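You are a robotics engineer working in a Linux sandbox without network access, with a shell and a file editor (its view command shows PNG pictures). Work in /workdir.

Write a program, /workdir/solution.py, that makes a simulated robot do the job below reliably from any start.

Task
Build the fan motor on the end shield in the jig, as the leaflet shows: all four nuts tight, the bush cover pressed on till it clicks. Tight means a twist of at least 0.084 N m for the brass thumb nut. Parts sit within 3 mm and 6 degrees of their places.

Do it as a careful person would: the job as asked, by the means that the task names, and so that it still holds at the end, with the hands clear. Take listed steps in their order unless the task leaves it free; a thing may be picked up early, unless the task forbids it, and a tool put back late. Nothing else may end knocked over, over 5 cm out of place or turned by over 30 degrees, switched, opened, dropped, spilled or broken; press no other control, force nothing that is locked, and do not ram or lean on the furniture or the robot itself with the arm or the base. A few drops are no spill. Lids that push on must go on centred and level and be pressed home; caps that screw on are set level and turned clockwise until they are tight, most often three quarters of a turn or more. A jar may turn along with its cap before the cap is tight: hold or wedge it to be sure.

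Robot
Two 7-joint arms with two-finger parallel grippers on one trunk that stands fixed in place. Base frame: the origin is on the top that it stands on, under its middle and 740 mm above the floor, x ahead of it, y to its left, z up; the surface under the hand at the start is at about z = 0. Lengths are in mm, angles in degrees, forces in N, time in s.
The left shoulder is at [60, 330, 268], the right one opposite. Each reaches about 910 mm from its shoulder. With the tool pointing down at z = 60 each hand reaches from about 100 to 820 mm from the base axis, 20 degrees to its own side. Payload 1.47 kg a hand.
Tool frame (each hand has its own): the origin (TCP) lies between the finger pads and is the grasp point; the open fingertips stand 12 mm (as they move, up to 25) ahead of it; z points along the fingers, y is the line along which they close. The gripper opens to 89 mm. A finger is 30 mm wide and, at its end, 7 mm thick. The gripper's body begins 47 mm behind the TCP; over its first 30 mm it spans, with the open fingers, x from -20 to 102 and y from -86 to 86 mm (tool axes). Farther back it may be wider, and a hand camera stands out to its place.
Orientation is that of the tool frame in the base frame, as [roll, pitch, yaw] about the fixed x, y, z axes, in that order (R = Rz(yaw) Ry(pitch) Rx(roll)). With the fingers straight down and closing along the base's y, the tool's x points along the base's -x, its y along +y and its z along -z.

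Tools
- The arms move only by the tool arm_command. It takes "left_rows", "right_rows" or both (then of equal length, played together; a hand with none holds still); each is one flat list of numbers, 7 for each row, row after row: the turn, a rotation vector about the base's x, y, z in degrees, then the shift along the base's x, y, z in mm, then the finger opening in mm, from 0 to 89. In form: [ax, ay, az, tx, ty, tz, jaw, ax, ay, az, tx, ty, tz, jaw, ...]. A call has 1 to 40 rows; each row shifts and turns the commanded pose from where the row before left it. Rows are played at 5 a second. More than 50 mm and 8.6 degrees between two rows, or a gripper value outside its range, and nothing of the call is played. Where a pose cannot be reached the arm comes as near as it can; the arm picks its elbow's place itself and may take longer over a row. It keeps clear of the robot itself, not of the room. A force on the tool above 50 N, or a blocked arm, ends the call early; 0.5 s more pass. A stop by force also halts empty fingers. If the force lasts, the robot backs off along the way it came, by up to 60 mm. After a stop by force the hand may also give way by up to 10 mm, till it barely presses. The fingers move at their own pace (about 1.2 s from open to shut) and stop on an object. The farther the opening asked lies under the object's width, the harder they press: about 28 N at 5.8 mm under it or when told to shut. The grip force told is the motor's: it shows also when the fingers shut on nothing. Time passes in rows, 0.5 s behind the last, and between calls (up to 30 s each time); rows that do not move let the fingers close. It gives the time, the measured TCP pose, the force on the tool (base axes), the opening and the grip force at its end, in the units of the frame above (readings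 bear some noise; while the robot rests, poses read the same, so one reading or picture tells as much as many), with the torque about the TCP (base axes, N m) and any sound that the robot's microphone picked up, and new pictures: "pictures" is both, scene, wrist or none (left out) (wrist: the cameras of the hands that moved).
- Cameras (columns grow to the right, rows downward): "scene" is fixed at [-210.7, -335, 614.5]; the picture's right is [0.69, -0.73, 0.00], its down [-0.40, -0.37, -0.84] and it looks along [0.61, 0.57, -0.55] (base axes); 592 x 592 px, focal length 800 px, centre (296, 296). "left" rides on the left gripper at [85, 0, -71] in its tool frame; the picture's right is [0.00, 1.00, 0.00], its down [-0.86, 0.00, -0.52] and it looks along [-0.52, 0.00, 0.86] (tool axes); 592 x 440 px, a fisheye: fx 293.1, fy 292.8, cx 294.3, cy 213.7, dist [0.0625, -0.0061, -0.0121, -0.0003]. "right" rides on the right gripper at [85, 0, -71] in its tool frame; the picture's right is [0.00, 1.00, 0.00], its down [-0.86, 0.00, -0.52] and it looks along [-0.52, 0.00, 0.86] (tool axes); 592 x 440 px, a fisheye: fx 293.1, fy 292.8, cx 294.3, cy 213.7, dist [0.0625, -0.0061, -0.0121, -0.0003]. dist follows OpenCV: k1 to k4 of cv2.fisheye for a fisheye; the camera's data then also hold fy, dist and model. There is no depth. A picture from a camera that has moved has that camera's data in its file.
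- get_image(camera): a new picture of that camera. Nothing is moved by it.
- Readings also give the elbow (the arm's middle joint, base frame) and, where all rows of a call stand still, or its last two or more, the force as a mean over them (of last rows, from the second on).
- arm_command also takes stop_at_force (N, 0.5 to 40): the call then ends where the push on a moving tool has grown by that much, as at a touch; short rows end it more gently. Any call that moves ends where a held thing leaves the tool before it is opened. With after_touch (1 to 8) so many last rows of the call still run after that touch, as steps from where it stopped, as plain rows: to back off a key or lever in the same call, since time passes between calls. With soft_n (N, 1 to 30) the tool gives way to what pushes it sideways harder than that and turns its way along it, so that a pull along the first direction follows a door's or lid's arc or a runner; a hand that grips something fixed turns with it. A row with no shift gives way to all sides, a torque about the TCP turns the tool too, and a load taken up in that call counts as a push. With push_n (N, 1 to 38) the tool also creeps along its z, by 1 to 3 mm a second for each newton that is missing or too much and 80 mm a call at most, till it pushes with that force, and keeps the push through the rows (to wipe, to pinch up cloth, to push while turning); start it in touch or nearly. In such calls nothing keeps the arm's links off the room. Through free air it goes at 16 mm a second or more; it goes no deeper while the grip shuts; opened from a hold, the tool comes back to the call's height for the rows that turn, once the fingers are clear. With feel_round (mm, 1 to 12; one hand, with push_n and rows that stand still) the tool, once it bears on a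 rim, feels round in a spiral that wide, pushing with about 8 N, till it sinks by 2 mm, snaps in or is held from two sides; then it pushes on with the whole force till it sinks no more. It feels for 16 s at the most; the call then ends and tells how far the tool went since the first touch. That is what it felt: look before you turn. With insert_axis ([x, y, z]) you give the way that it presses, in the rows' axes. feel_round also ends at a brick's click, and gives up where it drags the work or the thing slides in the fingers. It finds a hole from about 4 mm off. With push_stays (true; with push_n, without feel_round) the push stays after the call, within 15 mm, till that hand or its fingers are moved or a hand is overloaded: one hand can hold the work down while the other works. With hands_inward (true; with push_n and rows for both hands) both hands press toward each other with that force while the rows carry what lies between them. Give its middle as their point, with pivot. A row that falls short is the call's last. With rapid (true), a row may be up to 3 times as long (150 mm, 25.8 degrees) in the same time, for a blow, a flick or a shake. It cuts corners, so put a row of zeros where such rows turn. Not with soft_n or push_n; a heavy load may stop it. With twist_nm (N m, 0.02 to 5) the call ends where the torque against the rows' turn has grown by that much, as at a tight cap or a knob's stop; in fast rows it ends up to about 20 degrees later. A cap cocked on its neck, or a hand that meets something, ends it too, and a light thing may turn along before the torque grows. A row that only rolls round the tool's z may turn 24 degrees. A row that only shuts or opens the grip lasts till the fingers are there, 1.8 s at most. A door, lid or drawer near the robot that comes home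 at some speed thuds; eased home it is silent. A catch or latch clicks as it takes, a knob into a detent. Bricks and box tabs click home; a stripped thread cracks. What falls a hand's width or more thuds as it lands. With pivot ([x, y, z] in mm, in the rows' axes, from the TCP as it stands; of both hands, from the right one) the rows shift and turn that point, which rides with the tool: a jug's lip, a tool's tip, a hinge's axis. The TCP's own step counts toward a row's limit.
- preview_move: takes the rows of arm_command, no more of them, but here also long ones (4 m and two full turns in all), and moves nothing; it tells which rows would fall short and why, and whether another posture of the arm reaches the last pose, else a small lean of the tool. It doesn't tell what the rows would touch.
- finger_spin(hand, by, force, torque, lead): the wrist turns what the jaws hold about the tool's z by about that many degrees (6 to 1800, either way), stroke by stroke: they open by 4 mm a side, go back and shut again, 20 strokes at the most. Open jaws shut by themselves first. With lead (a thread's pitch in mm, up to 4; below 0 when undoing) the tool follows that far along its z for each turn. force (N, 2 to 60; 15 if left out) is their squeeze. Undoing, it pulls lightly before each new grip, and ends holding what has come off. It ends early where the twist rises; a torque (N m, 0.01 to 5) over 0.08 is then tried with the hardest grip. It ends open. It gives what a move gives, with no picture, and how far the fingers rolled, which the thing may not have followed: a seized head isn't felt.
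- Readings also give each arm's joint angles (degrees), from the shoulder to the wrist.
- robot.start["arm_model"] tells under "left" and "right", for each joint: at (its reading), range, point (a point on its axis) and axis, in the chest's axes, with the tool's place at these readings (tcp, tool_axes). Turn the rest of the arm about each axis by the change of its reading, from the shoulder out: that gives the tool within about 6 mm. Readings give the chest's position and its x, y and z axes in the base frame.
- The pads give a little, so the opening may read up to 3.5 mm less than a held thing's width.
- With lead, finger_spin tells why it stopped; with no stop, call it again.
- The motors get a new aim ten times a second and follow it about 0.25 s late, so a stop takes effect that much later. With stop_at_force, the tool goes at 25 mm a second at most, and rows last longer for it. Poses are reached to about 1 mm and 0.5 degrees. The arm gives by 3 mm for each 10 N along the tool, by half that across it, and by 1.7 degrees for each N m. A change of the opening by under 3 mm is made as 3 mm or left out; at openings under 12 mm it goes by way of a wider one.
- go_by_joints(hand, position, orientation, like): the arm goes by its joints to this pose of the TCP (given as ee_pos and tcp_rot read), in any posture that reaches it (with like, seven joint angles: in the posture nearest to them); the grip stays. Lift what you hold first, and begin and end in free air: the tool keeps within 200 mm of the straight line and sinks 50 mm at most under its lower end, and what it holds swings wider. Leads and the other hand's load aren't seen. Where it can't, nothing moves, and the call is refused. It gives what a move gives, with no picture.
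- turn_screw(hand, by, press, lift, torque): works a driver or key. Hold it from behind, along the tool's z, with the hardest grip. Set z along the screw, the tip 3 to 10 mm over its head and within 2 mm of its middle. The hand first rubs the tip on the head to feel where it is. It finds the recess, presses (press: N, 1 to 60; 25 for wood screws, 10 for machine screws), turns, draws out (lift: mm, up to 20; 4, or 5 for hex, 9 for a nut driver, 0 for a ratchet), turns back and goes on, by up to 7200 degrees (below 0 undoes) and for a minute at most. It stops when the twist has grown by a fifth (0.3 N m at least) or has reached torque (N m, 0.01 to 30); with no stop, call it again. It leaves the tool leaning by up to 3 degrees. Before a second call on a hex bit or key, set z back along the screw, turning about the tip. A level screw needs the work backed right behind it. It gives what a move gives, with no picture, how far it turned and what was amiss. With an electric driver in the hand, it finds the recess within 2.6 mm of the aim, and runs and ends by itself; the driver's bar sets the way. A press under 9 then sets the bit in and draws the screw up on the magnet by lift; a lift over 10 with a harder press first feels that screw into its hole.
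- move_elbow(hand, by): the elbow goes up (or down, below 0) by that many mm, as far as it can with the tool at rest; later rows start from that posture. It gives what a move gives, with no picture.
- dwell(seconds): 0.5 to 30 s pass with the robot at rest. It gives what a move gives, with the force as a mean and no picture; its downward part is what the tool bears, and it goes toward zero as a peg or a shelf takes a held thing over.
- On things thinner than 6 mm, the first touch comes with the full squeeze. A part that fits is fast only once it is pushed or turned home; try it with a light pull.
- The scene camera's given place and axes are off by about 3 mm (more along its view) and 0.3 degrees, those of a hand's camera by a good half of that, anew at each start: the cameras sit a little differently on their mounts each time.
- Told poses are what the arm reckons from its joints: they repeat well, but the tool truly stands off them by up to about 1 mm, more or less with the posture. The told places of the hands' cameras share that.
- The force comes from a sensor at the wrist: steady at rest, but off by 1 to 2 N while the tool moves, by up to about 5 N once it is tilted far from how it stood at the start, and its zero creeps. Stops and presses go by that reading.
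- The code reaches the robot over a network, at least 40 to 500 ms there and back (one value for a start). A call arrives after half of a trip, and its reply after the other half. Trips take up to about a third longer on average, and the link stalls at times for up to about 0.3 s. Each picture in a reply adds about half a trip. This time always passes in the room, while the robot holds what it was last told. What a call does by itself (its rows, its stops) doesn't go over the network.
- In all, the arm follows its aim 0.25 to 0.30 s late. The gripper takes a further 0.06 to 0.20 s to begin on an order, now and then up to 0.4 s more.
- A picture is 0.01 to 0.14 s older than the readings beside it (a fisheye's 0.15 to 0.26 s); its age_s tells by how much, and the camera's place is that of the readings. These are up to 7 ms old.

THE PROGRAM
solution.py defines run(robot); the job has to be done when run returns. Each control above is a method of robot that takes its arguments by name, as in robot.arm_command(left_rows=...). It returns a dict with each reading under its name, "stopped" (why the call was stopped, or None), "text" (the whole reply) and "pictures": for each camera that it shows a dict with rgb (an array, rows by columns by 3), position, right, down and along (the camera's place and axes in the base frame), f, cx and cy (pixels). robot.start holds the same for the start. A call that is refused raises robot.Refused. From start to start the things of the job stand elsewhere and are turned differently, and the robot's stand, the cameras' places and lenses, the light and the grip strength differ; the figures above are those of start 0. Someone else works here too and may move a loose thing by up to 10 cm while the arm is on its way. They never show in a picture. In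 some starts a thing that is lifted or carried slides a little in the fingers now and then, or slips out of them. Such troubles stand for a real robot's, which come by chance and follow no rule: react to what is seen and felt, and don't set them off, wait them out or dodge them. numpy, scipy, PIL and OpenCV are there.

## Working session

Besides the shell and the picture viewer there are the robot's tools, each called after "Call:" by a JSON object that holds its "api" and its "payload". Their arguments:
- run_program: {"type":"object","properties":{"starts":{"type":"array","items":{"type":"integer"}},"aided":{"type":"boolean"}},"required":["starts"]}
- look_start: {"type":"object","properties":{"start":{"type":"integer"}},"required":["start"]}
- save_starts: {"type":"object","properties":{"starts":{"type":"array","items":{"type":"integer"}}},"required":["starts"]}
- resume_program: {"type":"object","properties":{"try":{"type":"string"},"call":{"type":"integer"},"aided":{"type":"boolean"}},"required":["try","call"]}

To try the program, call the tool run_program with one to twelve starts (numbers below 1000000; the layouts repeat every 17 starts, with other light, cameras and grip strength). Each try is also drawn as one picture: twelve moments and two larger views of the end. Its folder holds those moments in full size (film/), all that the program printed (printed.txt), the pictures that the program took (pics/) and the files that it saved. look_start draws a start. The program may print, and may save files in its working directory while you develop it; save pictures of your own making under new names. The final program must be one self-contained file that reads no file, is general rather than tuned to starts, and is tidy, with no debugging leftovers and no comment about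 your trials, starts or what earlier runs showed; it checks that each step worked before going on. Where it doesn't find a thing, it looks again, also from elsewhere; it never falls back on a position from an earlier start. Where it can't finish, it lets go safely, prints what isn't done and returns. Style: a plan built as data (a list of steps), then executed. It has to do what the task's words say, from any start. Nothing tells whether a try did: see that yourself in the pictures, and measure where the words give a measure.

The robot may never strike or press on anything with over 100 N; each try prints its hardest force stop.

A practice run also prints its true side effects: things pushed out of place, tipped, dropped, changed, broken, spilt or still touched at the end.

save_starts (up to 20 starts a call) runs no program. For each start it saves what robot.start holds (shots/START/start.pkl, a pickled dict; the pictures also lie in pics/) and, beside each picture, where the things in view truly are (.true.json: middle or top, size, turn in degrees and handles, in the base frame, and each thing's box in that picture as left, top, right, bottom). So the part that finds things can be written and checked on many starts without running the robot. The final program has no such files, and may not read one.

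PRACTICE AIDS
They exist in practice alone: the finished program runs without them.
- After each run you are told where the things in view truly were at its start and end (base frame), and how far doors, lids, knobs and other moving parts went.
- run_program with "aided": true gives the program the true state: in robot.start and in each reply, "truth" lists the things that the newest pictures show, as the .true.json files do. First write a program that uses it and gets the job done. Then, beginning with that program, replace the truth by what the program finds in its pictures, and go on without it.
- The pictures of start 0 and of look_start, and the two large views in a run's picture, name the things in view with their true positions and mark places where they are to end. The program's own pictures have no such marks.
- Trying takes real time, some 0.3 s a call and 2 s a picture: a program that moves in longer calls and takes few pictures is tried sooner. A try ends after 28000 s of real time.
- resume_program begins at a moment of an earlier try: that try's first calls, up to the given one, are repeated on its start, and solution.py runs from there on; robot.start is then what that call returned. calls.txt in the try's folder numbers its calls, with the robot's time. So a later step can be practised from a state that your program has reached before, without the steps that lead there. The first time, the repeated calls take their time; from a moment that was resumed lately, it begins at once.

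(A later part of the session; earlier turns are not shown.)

View /workdir/dev/sc0.png

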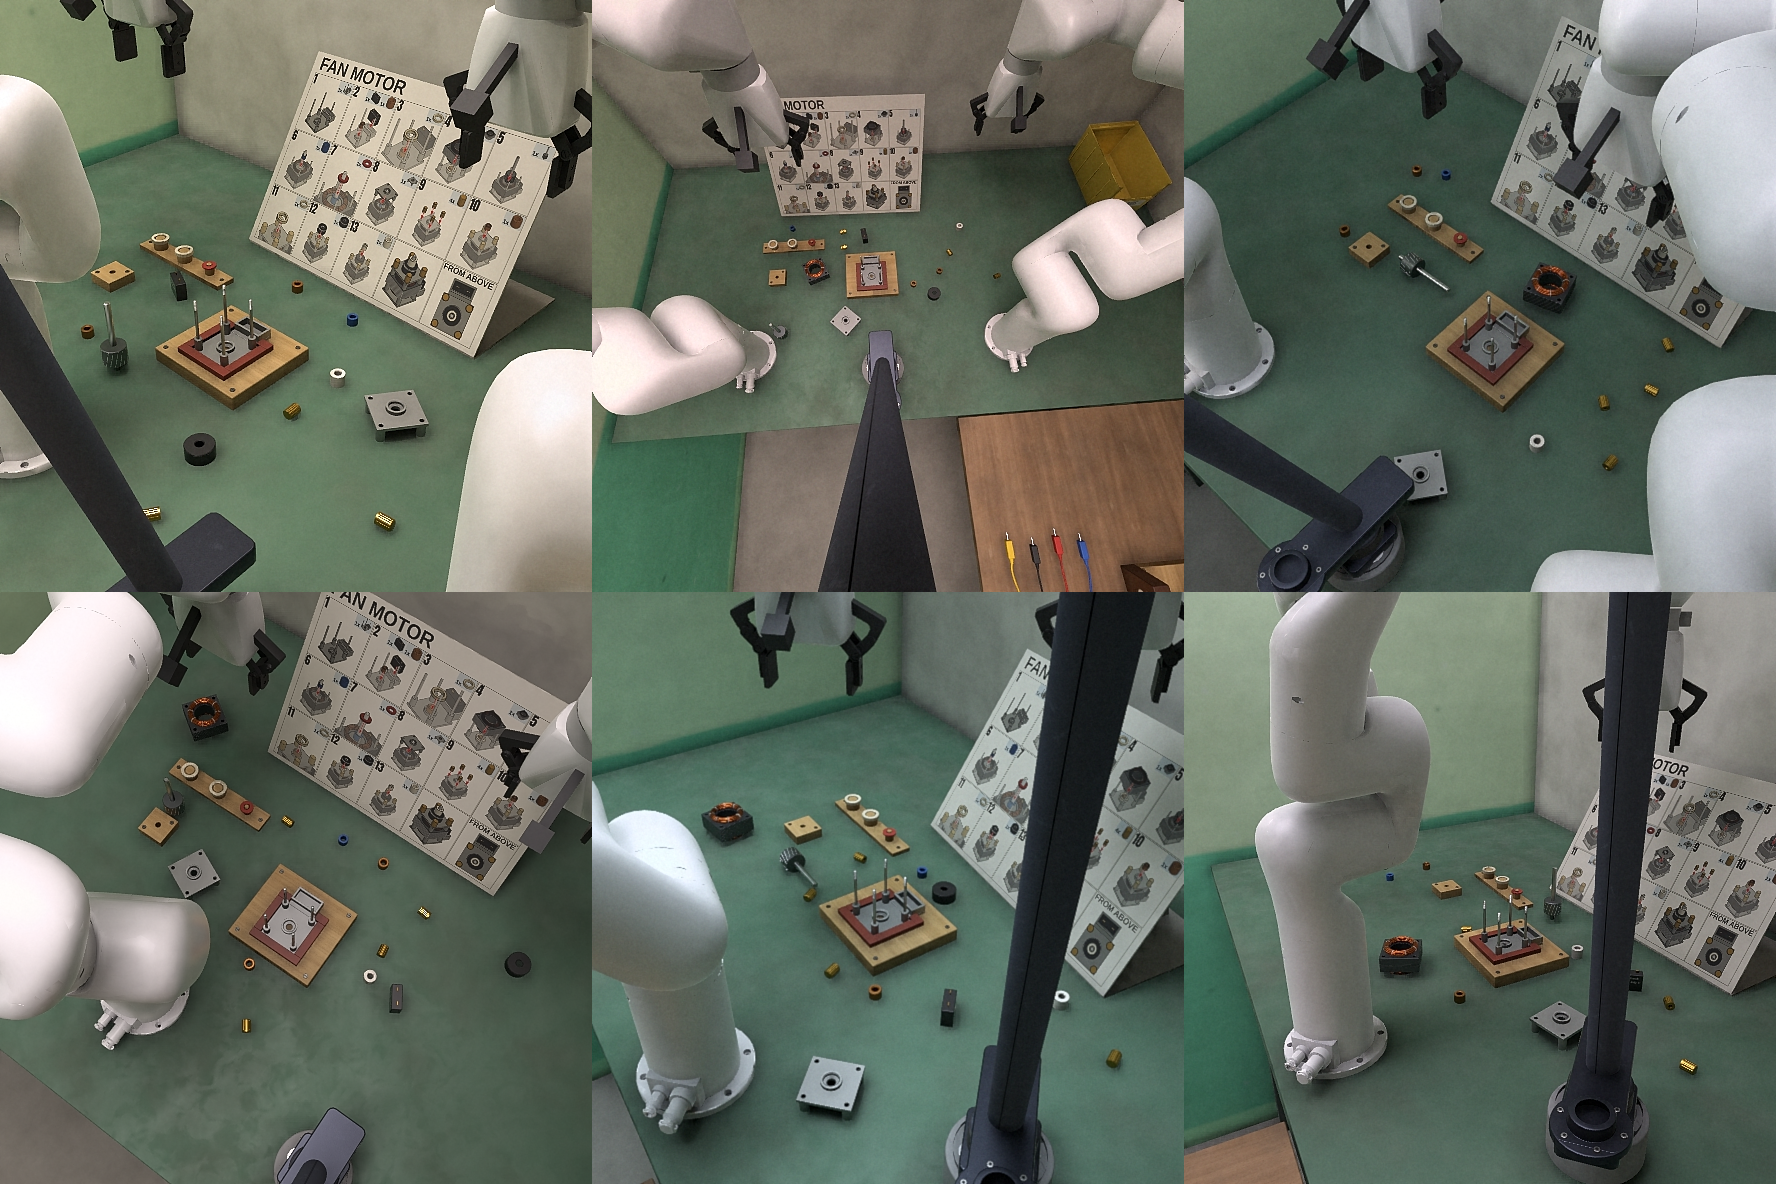

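View /workdir/dev/sc1.png

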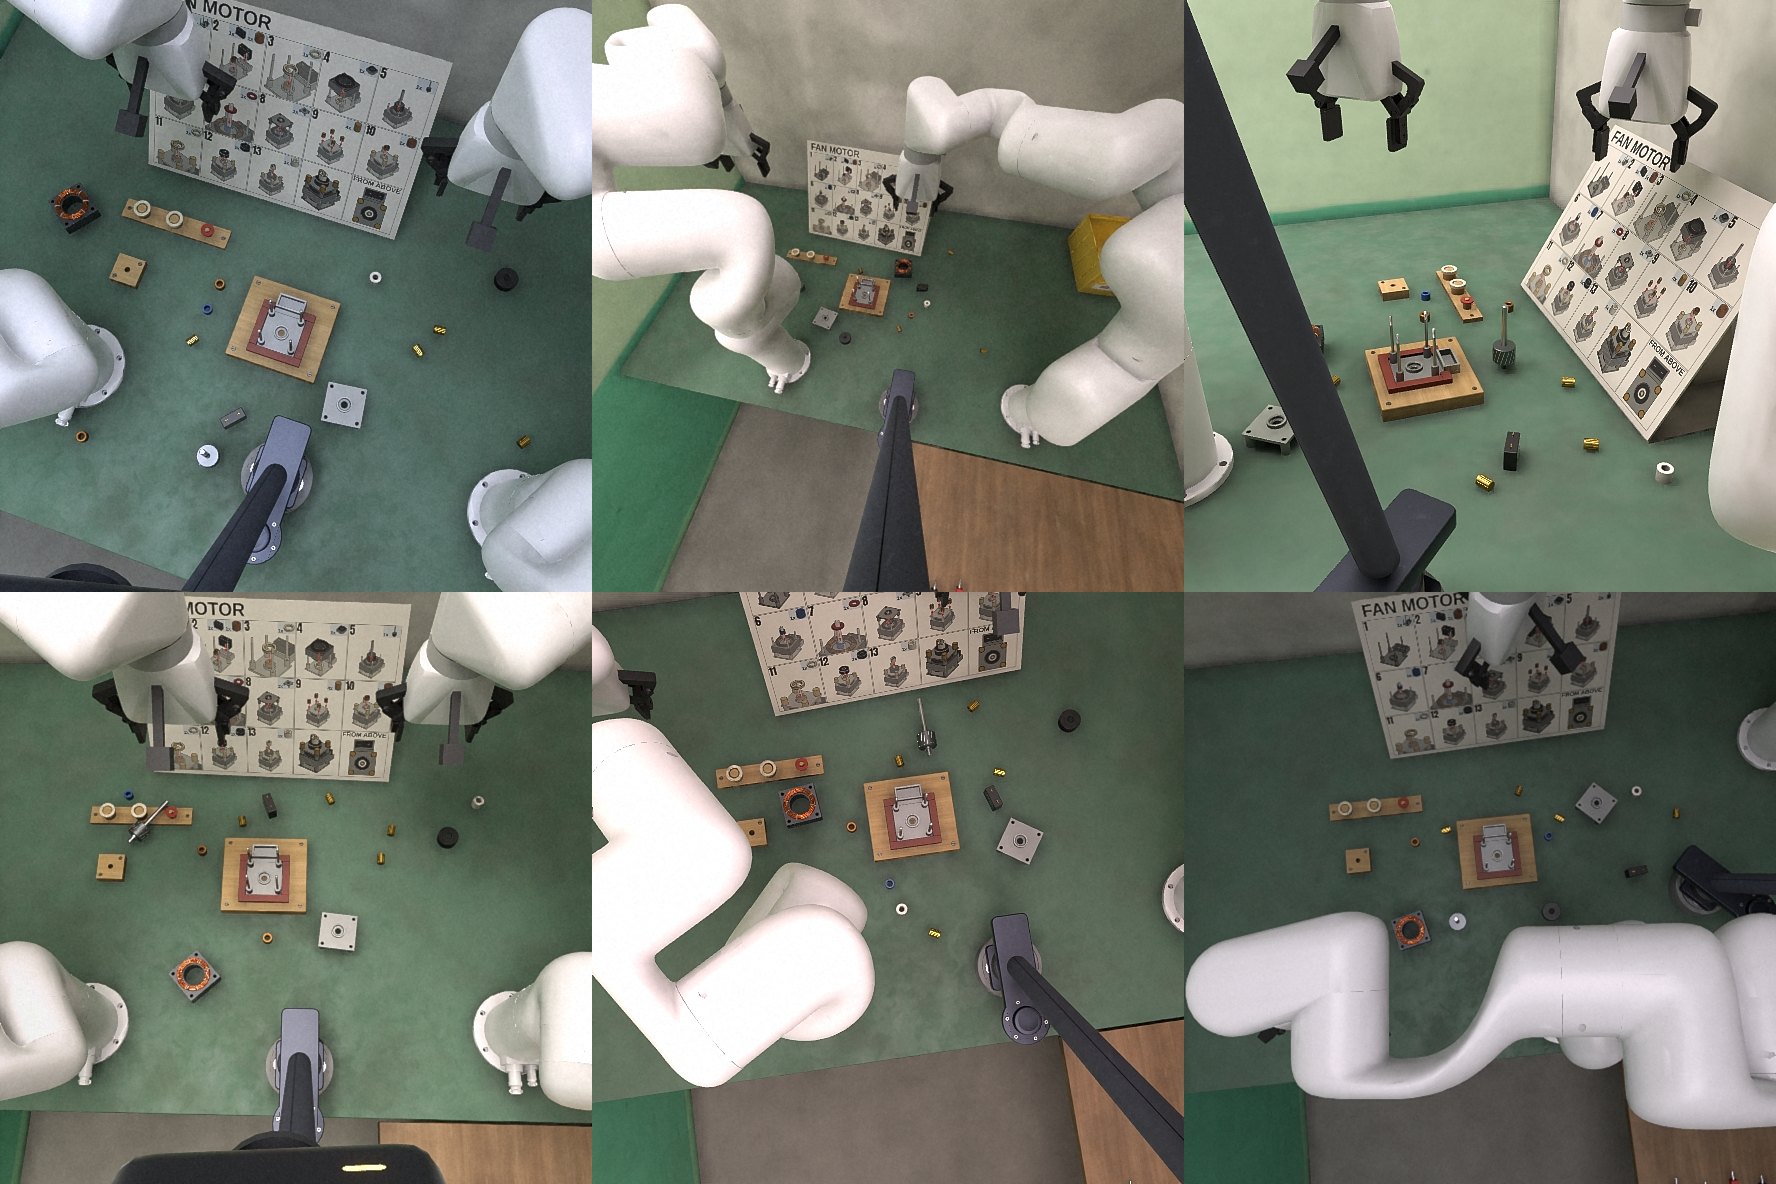

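View /workdir/dev/sc2.png

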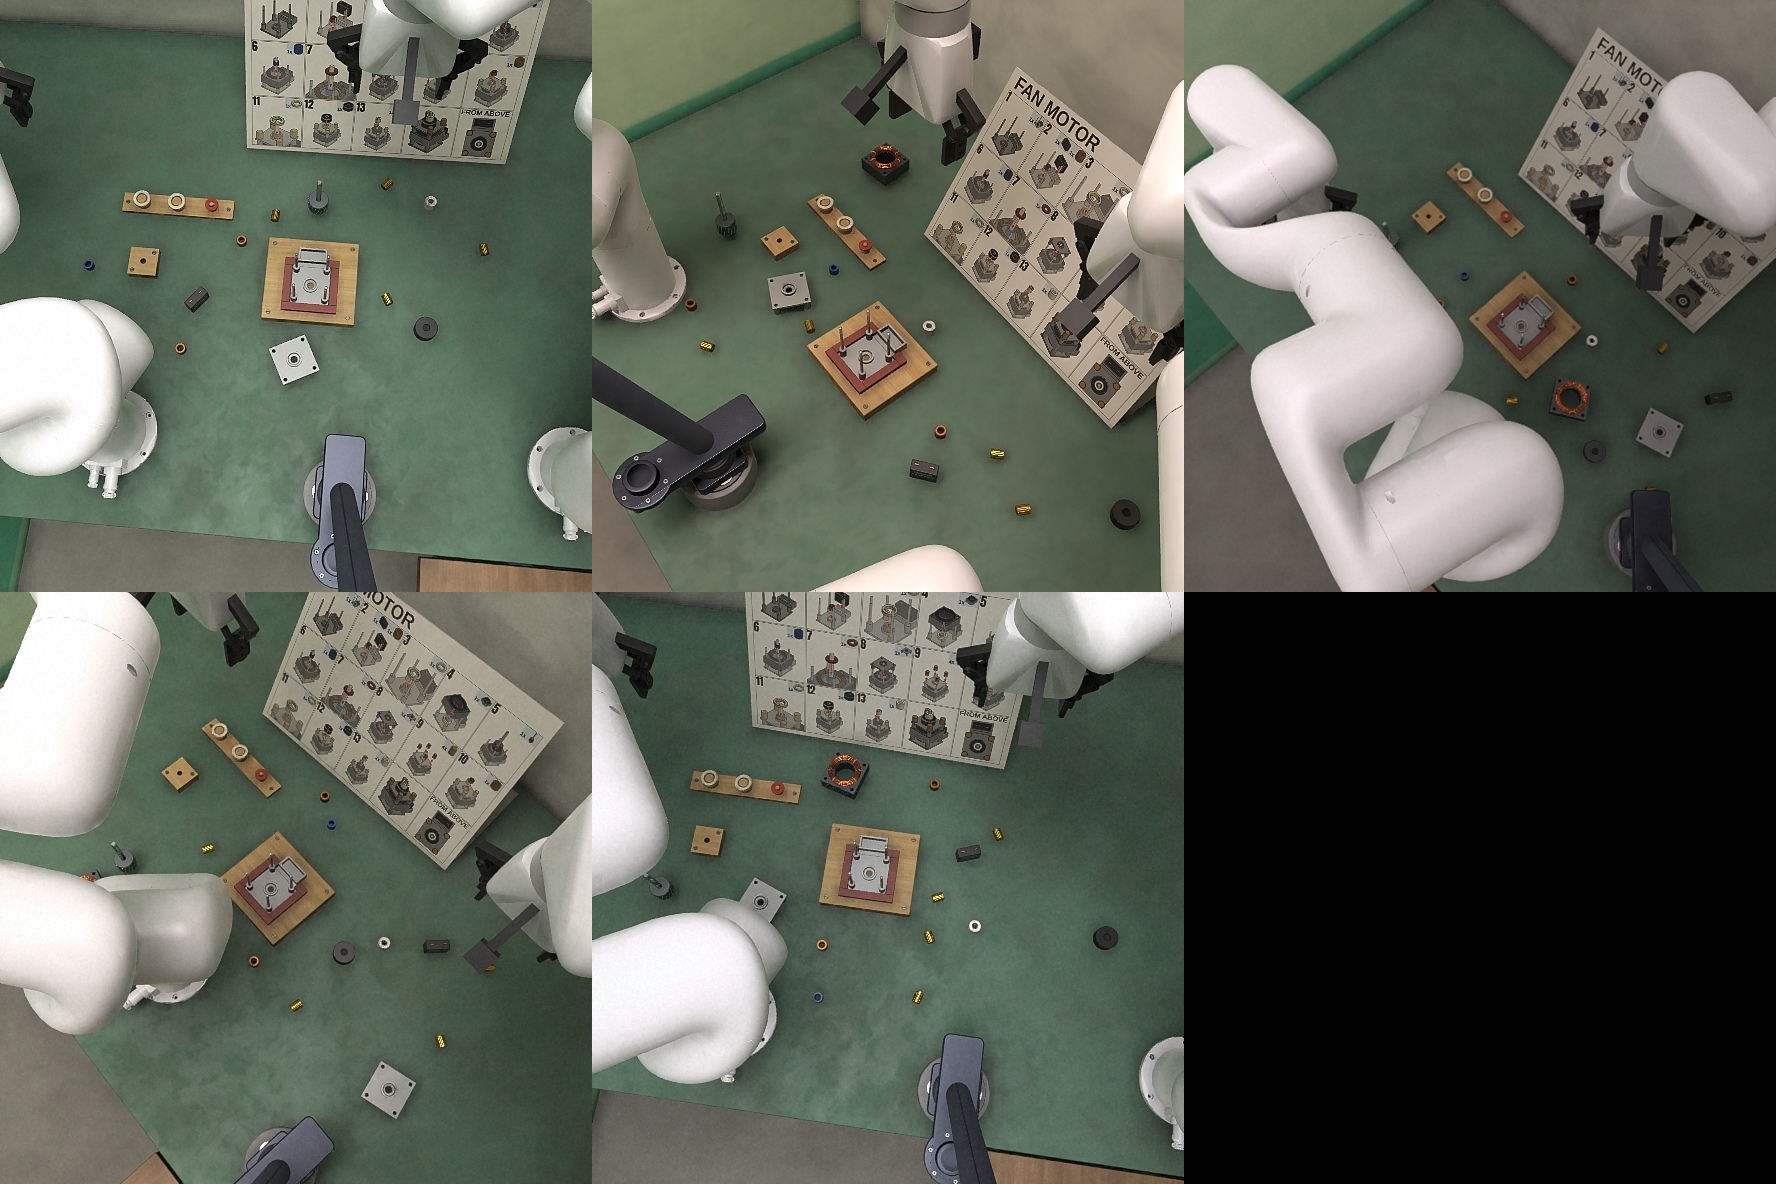

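```bash
cd /workdir; python3 - <<'E'
import cv2,numpy as np,json
import pickle
ab={'black bush cover':'cov','blue spacer':'spa','box capacitor':'cap','brass thumb nut':'nut','bronze bush':'bush','cage rotor':'ROT','felt oil ring':'felt','front end shield':'shi','red fibre washer':'was','white shaft collar':'col','wound stator':'sta'}
for i in range(5,17):
    s=pickle.load(open(f'shots/{i}/start.pkl','rb'))
    T={}
    for c in ('scene','left','right'):
        for t in json.load(open(f'shots/{i}/pics/000_{c}.true.json'))['things']:
            T[(t['name'],tuple(t['centre']))]=t
    print(i,len(T),' '.join(f"{ab.get(n,n)}({c[0]:.0f},{c[1]:.0f}{'' if t['tilt']==0 else ',T%d'%t['tilt']})" for (n,c),t in sorted(T.items())))
E
```

```text
5 16 cov(379,20) spa(552,489) cap(300,-7) nut(120,31,T90) nut(143,-90,T90) nut(271,-64,T90) nut(386,269,T90) bush(197,215) bush(627,440) ROT(480,141) felt(568,258) felt(607,297) shi(172,68) was(530,219) col(366,79) sta(255,329)
6 16 cov(398,-236) spa(203,186) cap(58,89) nut(150,189,T90) nut(165,-322,T90) nut(245,-139,T90) nut(287,-161,T90) bush(-37,288) bush(246,181) ROT(-4,102) felt(320,284) felt(320,339) shi(129,-58) was(320,229) col(333,-43) sta(287,442)
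7 16 cov(155,189) spa(438,536) cap(370,-11) nut(199,-216,T90) nut(217,37,T90) nut(400,203,T90) nut(537,-90,T90) bush(246,417) bush(268,9) ROT(289,375) felt(420,384) felt(420,439) shi(203,264) was(420,329) col(317,-34) sta(427,62)
8 16 cov(94,85) spa(535,299) cap(254,9) nut(202,15,T90) nut(272,278,T90) nut(316,-64,T90) nut(418,4,T90) bush(476,263) bush(565,163) ROT(416,98) felt(569,257) felt(607,296) shi(161,270) was(530,218) col(306,-152) sta(309,362)
9 16 cov(386,-246) spa(459,311) cap(439,61) nut(345,-131,T90) nut(398,-151,T90) nut(411,107,T90) nut(457,-45,T90) bush(202,56) bush(355,173) ROT(404,268,T90) felt(420,339) felt(421,284) shi(213,-58) was(420,229) col(455,-303) sta(134,167)
10 16 cov(384,-170) spa(156,164) cap(271,-23) nut(67,105,T90) nut(314,-41,T90) nut(357,120,T90) nut(433,-17,T90) bush(258,213) bush(425,495) ROT(406,71,T90) felt(370,334) felt(370,389) shi(194,-53) was(370,279) col(112,151) sta(302,289)
11 16 cov(185,204) spa(277,94) cap(108,46) nut(114,-95,T90) nut(283,53,T90) nut(376,60,T90) nut(436,206,T90) bush(422,437) bush(467,262) ROT(307,329) felt(569,257) felt(607,296) shi(245,-11) was(530,218) col(200,-79) sta(364,394)
12 16 cov(251,-114) spa(310,409) cap(266,234) nut(293,-55,T90) nut(387,-201,T90) nut(416,129,T90) nut(485,-45,T90) bush(190,250) bush(369,177) ROT(436,63) felt(420,284) felt(420,339) shi(185,79) was(420,229) col(458,-114) sta(194,388)
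13 16 cov(379,-361) spa(309,180) cap(212,-164) nut(83,177,T90) nut(220,115,T90) nut(281,-278,T90) nut(306,-203,T90) bush(100,256) bush(266,-133) ROT(217,346) felt(369,289) felt(370,234) shi(228,181) was(370,179) col(358,4) sta(503,302)
14 16 cov(130,64) spa(419,287) cap(224,-138) nut(75,-26,T90) nut(206,197,T90) nut(266,355,T90) nut(304,-53,T90) bush(364,326) bush(419,100) ROT(471,419) felt(568,258) felt(607,297) shi(164,-39) was(530,219) col(311,67) sta(211,104)
15 16 cov(270,165) spa(403,338) cap(383,77) nut(162,153,T90) nut(221,440,T90) nut(288,-29,T90) nut(422,2,T90) bush(157,246) bush(427,383) ROT(106,502) felt(370,534) felt(370,589) shi(181,-26) was(370,479) col(327,135) sta(28,498)
16 16 cov(254,-205) spa(104,212) cap(356,17) nut(125,65,T90) nut(217,59,T90) nut(282,54,T90) nut(397,-28,T90) bush(182,219) bush(466,83) ROT(232,473) felt(420,384) felt(420,439) shi(233,321) was(420,329) col(243,-6) sta(458,226)
```

```bash
cd /workdir; cat > dev/base.py <<'E'
import numpy as np, cv2, pickle
from scipy.spatial.transform import Rotation as Rot
def unit(v):
    v=np.asarray(v,float); return v/np.linalg.norm(v)
def cam_R(c): return np.array([c['right'],c['down'],c['along']],float)
def project(c,P):
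    P=np.asarray(P,float); q=(P-np.asarray(c['position']))@cam_R(c).T
    if 'dist' in c:
        r=np.hypot(q[...,0],q[...,1]); th=np.arctan2(r,q[...,2]); k=c['dist']; t2=th*th
        s=th*(1+t2*(k[0]+t2*(k[1]+t2*(k[2]+t2*k[3]))))/np.maximum(r,1e-9)
        return np.stack([c['cx']+c['f']*q[...,0]*s,c['cy']+c['fy']*q[...,1]*s],-1)
    return np.stack([c['cx']+c['f']*q[...,0]/q[...,2],c['cy']+c['f']*q[...,1]/q[...,2]],-1)
def rays(c,uv):
    uv=np.asarray(uv,float); x=(uv[...,0]-c['cx'])/c['f']; y=(uv[...,1]-c['cy'])/c.get('fy',c['f'])
    if 'dist' in c:
        k=c['dist']; rd=np.hypot(x,y); th=rd.copy()
        for _ in range(12):
            t2=th*th; th=rd/(1+t2*(k[0]+t2*(k[1]+t2*(k[2]+t2*k[3]))))
        s=np.sin(th)/np.maximum(rd,1e-9); d=np.stack([x*s,y*s,np.cos(th)],-1)
    else: d=np.stack([x,y,np.ones_like(x)],-1)
    return d@cam_R(c)
def onplane(c,uv,z=0):
    d=rays(c,uv); p=np.asarray(c['position']); return p+d*((z-p[2])/d[...,2])[...,None]
E
python3 - <<'E'
import sys; sys.path.insert(0,'dev')
from base import *
s=pickle.load(open('shots/0/start.pkl','rb')); c=s['pictures']['scene']
print(onplane(c,[[250,239],[474,357],[553,299]]))
print(onplane(c,[[156,346],[234,391],[308,341],[228,304]],15))
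print(onplane(c,[[113,271]],15))
r=s['pictures']['right']
def tri(c1,u1,c2,u2):
    d1=unit(rays(c1,np.array(u1,float)));d2=unit(rays(c2,np.array(u2,float)))
    A=np.array([d1,-d2]).T; t=np.linalg.lstsq(A,c2['position']-c1['position'],rcond=None)[0]
    return c1['position']+t[0]*d1, c2['position']+t[1]*d2
print(tri(c,[319,52],s['pictures']['left'],[259,440]))
print(tri(c,[474,357],r,[323,160]))
E
```

```text
[[545.78045441 477.74581654   0.        ]
 [526.96485264  52.19790058   0.        ]
 [716.54830703  44.98871741   0.        ]]
[[255.16745979 344.93433059  15.        ]
 [262.50865102 209.85985271  15.        ]
 [393.48706314 213.57649985  15.        ]
 [381.41702733 349.31190632  15.        ]]
[[325.98295491 533.22321771  15.        ]]
(array([679.2003329 , 456.83595493, 270.10083231]), array([681.19745197, 457.57088098, 276.95095864]))
(array([508.81663685,  42.67196068,  15.11808319]), array([509.32395635,  41.88080048,  15.22857334]))
```

```bash
cd /workdir; cat > dev/lib0.py <<'E'
class Arm:
    def __init__(s,robot,hand):
        s.r=robot; s.h=hand; s.read(robot.start); s.jaw=88.
    def read(s,o):
        s.o=o; s.p=np.array(o[s.h+'_ee_pos']); s.R=Rot.from_euler('xyz',o[s.h+'_tcp_rot'],degrees=True).as_matrix()
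        s.F=np.array(o[s.h+'_contact_force']); s.w=o[s.h+'_width']
    def rows(s,p,R,jaw,step=45,ang=8):
        rv=Rot.from_matrix(R@s.R.T).as_rotvec(degrees=True); d=np.array(p,float)-s.p
        n=int(max(1,np.ceil(np.linalg.norm(d)/step),np.ceil(np.linalg.norm(rv)/ang)))
        return [float(x) for x in list(rv/n)+list(d/n)+[jaw]]*n
    def go(s,p=None,R=None,jaw=None,step=45,ang=8,**kw):
        p=s.p if p is None else p; R=s.R if R is None else R
        if jaw is not None: s.jaw=jaw
        o=s.r.arm_command(**{s.h+'_rows':s.rows(p,R,s.jaw,step,ang)},**kw); s.read(o)
        print(s.h,'go',np.round(p,1),'->',s.p,'err',np.round(np.degrees(Rot.from_matrix(R@s.R.T).magnitude()),2),'F',s.F,'w',s.w,o['stopped'],'q',o[s.h+'_joint angles'])
        return o
    def snap(s):
        return s.r.get_image(camera=s.h)['pictures'][s.h]
DOWN=np.diag([-1.,1,-1])
def RZ(a): return Rot.from_euler('z',a,degrees=True).as_matrix()
def RY(a): return Rot.from_euler('y',a,degrees=True).as_matrix()
def RX(a): return Rot.from_euler('x',a,degrees=True).as_matrix()
CAM=np.array([85,0,-71.])
E
cat > dev/e1.py <<'E'
def run(robot):
    L=Arm(robot,'left'); R=Arm(robot,'right')
    R.go([350,-300,300])
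    pics=[]
    n=unit([-0.89,0.04,0.45]); o=np.array([545.,478,0]); ex=unit([-19,-426,0]); ey=unit(np.cross(n,ex)); 
    if ey[2]<0: ey=-ey
    Rt=RY(-25)@DOWN
    L.go([420,400,330],Rt)
    for v,us in ((215,(45,130,215,300,385)),(150,(385,300,215,130,45)),(85,(45,130,215,300,385))):
        for u in us:
            c=o+ex*u+ey*v+n*150
            L.go(c-Rt@CAM,Rt); pics.append(L.snap())
    print(L.o['text'])
    L.go([420,100,300],DOWN)
    pickle.dump(pics,open('leaf.pkl','wb'))
E
python3 - <<'E'
import sys; sys.path.insert(0,'dev')
from base import *
exec(open('dev/lib0.py').read())
n=unit([-0.89,0.04,0.45]); o=np.array([545.,478,0]); ex=unit([-19,-426,0]); ey=unit(np.cross(n,ex)); print(ey)
Rt=RY(-25)@DOWN
print(Rt@[0,0,1],Rt@[-.52,0,.86])
for v in (215,150,85):
    c=o+ex*215+ey*v+n*150; p=c-Rt@CAM; print(c,p,(p-o)@n)
E
cat dev/base.py dev/lib0.py dev/e1.py > solution.py
```

```text
[ 0.4504097  -0.0200887   0.89259596]
[ 0.42261826  0.         -0.90630779] [ 0.83473175  0.         -0.5596632 ]
[498.50403201 264.90588824 259.53674783] [605.54609049 264.90588824 231.1114472 ] 41.66961385625071
[469.22740146 266.21165345 201.5180105 ] [576.26945994 266.21165345 173.09270987] 41.669613856250805
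[439.95077091 267.51741866 143.49927318] [546.99282939 267.51741866 115.07397255] 41.669613856250784
```

```bash
cd /workdir; sed -i 's/n\*150/n*160/' dev/e1.py; cat dev/base.py dev/lib0.py dev/e1.py > solution.py
```

```text
(no output)
```

Call:
{"api": "run_program", "payload": {"starts": [0], "aided": true}}

```text
start 0: the program ran to its end; ended at 43 s after 33 calls; force stops 0; side effects: none; picture: runs/002_start0/film.png
truly, at the start (base frame, mm): bronze bush middle [481.0, 313.0, 7.0], turned 42.0 degrees; felt oil ring middle [420.0, 539.0, 23.0], turned -90.0 degrees; bronze bush middle [218.0, 439.0, 7.0], turned -13.0 degrees; felt oil ring middle [420.0, 484.0, 23.0], turned -90.0 degrees; wound stator middle [295.0, 611.0, 21.0], turned -144.0 degrees; cage rotor middle [201.0, 354.0, 50.0], turned -20.0 degrees; blue spacer middle [472.0, 206.0, 6.0], turned 69.0 degrees; red fibre washer middle [420.0, 429.0, 22.0], turned -90.0 degrees; front end shield middle [356.0, 47.0, 13.0], turned 53.0 degrees; white shaft collar middle [365.0, 139.0, 8.0], turned 116.0 degrees; box capacitor middle [362.0, 429.0, 16.0], turned -116.0 degrees; brass thumb nut middle [435.0, -57.0, 7.0], turned 103.0 degrees; brass thumb nut middle [231.0, -35.0, 7.0], turned 96.0 degrees; brass thumb nut middle [286.0, 140.0, 7.0], turned 2.0 degrees; brass thumb nut middle [83.0, 137.0, 7.0], turned -33.0 degrees; black bush cover middle [174.0, 169.0, 8.0], turned -139.0 degrees
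truly, at the end (base frame, mm): bronze bush middle [481.0, 313.0, 7.0], turned 42.0 degrees; felt oil ring middle [420.0, 539.0, 23.0], turned -90.0 degrees; bronze bush middle [218.0, 439.0, 7.0], turned -13.0 degrees; felt oil ring middle [420.0, 484.0, 23.0], turned -90.0 degrees; wound stator middle [295.0, 611.0, 21.0], turned -144.0 degrees; cage rotor middle [201.0, 354.0, 50.0], turned -20.0 degrees; blue spacer middle [472.0, 206.0, 6.0], turned 69.0 degrees; red fibre washer middle [420.0, 429.0, 22.0], turned -90.0 degrees; front end shield middle [356.0, 47.0, 13.0], turned 53.0 degrees; white shaft collar middle [365.0, 139.0, 8.0], turned 116.0 degrees; box capacitor middle [362.0, 429.0, 16.0], turned -116.0 degrees; brass thumb nut middle [435.0, -57.0, 7.0], turned 103.0 degrees; brass thumb nut middle [231.0, -35.0, 7.0], turned 96.0 degrees; brass thumb nut middle [286.0, 140.0, 7.0], turned 2.0 degrees; brass thumb nut middle [83.0, 137.0, 7.0], turned -33.0 degrees; black bush cover middle [174.0, 169.0, 8.0], turned -139.0 degrees
5.8] err 0.14 F [-0.1  0.4 -0.1] w 88.8 None q [-78.2, -26.0, 90.3, 121.9, 32.0, 36.5, 175.5]
left go [589.1  95.5 235.6] -> [588.2  94.3 236.2] err 0.21 F [ 0.   0.6 -0.1] w 88.8 None q [-78.0, -42.8, 91.6, 113.5, 47.5, 46.9, 175.4]
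left go [559.8  96.8 177.6] -> [560.6  96.3 177.2] err 0.14 F [0.1 0.6 0.1] w 88.8 None q [-74.1, -46.7, 94.1, 122.2, 56.9, 40.9, 170.8]
left go [563.6 181.7 177.6] -> [563.9 182.3 177.5] err 0.41 F [ 0.1  0.9 -0.1] w 88.8 None q [-76.5, -40.8, 90.1, 128.9, 58.0, 38.0, 159.3]
left go [567.4 266.6 177.6] -> [566.8 266.3 177.4] err 0.15 F [0.3 0.4 0.2] w 88.8 None q [-81.5, -35.1, 87.1, 132.9, 58.4, 35.1, 147.6]
left go [571.1 351.5 177.6] -> [571.5 351.3 177.6] err 0.15 F [ 0.1  0.7 -0.3] w 88.8 None q [-91.7, -28.8, 87.4, 133.0, 57.1, 33.7, 136.8]
left go [574.9 436.4 177.6] -> [574.5 437.2 177.8] err 0.15 F [0.  0.3 0. ] w 88.8 None q [-108.3, -23.5, 93.1, 129.9, 54.9, 34.1, 127.3]
left go [545.7 437.7 119.6] -> [545.6 436.8 119.3] err 0.21 F [0.  0.3 0.3] w 88.8 None q [-115.2, -21.2, 104.1, 136.5, 64.9, 25.5, 117.3]
left go [541.9 352.8 119.6] -> [542.1 353.5 120.2] err 0.37 F [ 0.1  0.7 -0.1] w 88.8 None q [-96.4, -22.8, 98.0, 140.2, 63.7, 21.5, 130.2]
left go [538.1 267.9 119.6] -> [538.5 268.6 119.6] err 0.15 F [ 0.1  0.7 -0.4] w 88.8 None q [-84.3, -28.9, 97.2, 140.0, 64.3, 22.5, 142.2]
left go [534.3 183.  119.6] -> [533.3 182.9 119.1] err 0.18 F [0.  1.1 0.3] w 88.8 None q [-76.5, -35.9, 99.4, 136.8, 62.6, 25.2, 156.6]
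left go [530.5  98.1 119.6] -> [531.1  98.  119.5] err 0.21 F [-0.3  0.8 -0.4] w 88.8 None q [-73.1, -43.9, 102.2, 129.5, 60.6, 30.4, 169.8]
clock: 38.9
left_ee_pos: [531.1, 98.0, 119.5]
left_tcp_rot: [179.8, 24.9, 179.9]
left_contact_force: [-0.3, 0.8, -0.4]
left_moment: [-0.11, -0.07, -0.05]
left_width: 88.8
left_finger_force: 0.2
left_joint angles: [-73.1, -43.9, 102.2, 129.5, 60.6, 30.4, 169.8]
left_elbow: [48.0, 113.0, 470.9]
right_ee_pos: [350.4, -299.1, 300.4]
right_tcp_rot: [180.0, 0.0, 180.0]
right_contact_force: [0.3, -0.1, 0.2]
right_moment: [0.01, 0.05, 0.0]
right_width: 88.8
right_finger_force: 0.1
right_joint angles: [16.9, -37.6, -8.1, 137.6, -5.0, 79.7, -168.6]
right_elbow: [-68.9, -377.1, 532.1]
left joints allow a turn about the tool's z of: [360.0, -10.0]
chest position: [-0.1, 0.1, 268.1]
chest axes: [[1.0, 0.0, 0.0], [0.0, 1.0, 0.0], [0.0, 0.0, 1.0]]
left go [420 100 300] -> [419.9  98.6 300.1] err 0.51 F [-0.1  0.4 -0.1] w 88.8 None q [-64.2, -54.0, 64.4, 111.9, 47.7, 96.2, 173.1]
```

```bash
cd /workdir; ls runs/002_start0 runs/002_start0/pics | head -60; cat runs/002_start0/calls.txt | head -8;  python3 - <<'E'
import sys; sys.path.insert(0,'dev')
from base import *
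pics=pickle.load(open('runs/002_start0/leaf.pkl','rb'))
n=unit([-0.89,0.04,0.45]); o=np.array([545.,478,0]); ex=unit([-19,-426,0]); ey=unit(np.cross(n,ex))
k=0; out={}
for r,(v,us) in enumerate(((215,(45,130,215,300,385)),(150,(385,300,215,130,45)),(85,(45,130,215,300,385)))):
    for u in us:
        c=pics[k];k+=1
        vv=v+(10,-10,-30)[r]
        U,V=np.meshgrid(np.linspace(u-55,u+55,600),np.linspace(vv+55,vv-55,600))
        uv=project(c,o+U[...,None]*ex+V[...,None]*ey).astype(np.float32)
        out[r,u]=cv2.remap(c['rgb'],uv[...,0],uv[...,1],cv2.INTER_CUBIC)[...,::-1]
L=[out[r,u] for r in range(3) for u in (45,130,215,300,385)]
for k in range(3):
    sub=L[k*5:k*5+5]+[np.zeros_like(L[0])]
    cv2.imwrite(f'dev/leaf{k}.png',np.vstack([np.hstack(sub[:3]),np.hstack(sub[3:])]))
E
```

```text
runs/002_start0:
calls.txt
film
film.png
leaf.pkl
pics
printed.txt
solution.py

runs/002_start0/pics:
000_left.json
000_left.png
000_right.json
000_right.png
000_scene.json
000_scene.png
005_left.json
005_left.png
007_left.json
007_left.png
010_left.json
010_left.png
012_left.json
012_left.png
014_left.json
014_left.png
017_left.json
017_left.png
019_left.json
019_left.png
021_left.json
021_left.png
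024_left.json
024_left.png
026_left.json
026_left.png
028_left.json
028_left.png
031_left.json
031_left.png
033_left.json
033_left.png
035_left.json
035_left.png
038_left.json
038_left.png
1 3.3 s arm_command
2 5.1 s arm_command
3 7.1 s arm_command
4 7.5 s get_image
5 9.2 s arm_command
6 9.6 s get_image
7 12.5 s arm_command
8 12.8 s get_image
```

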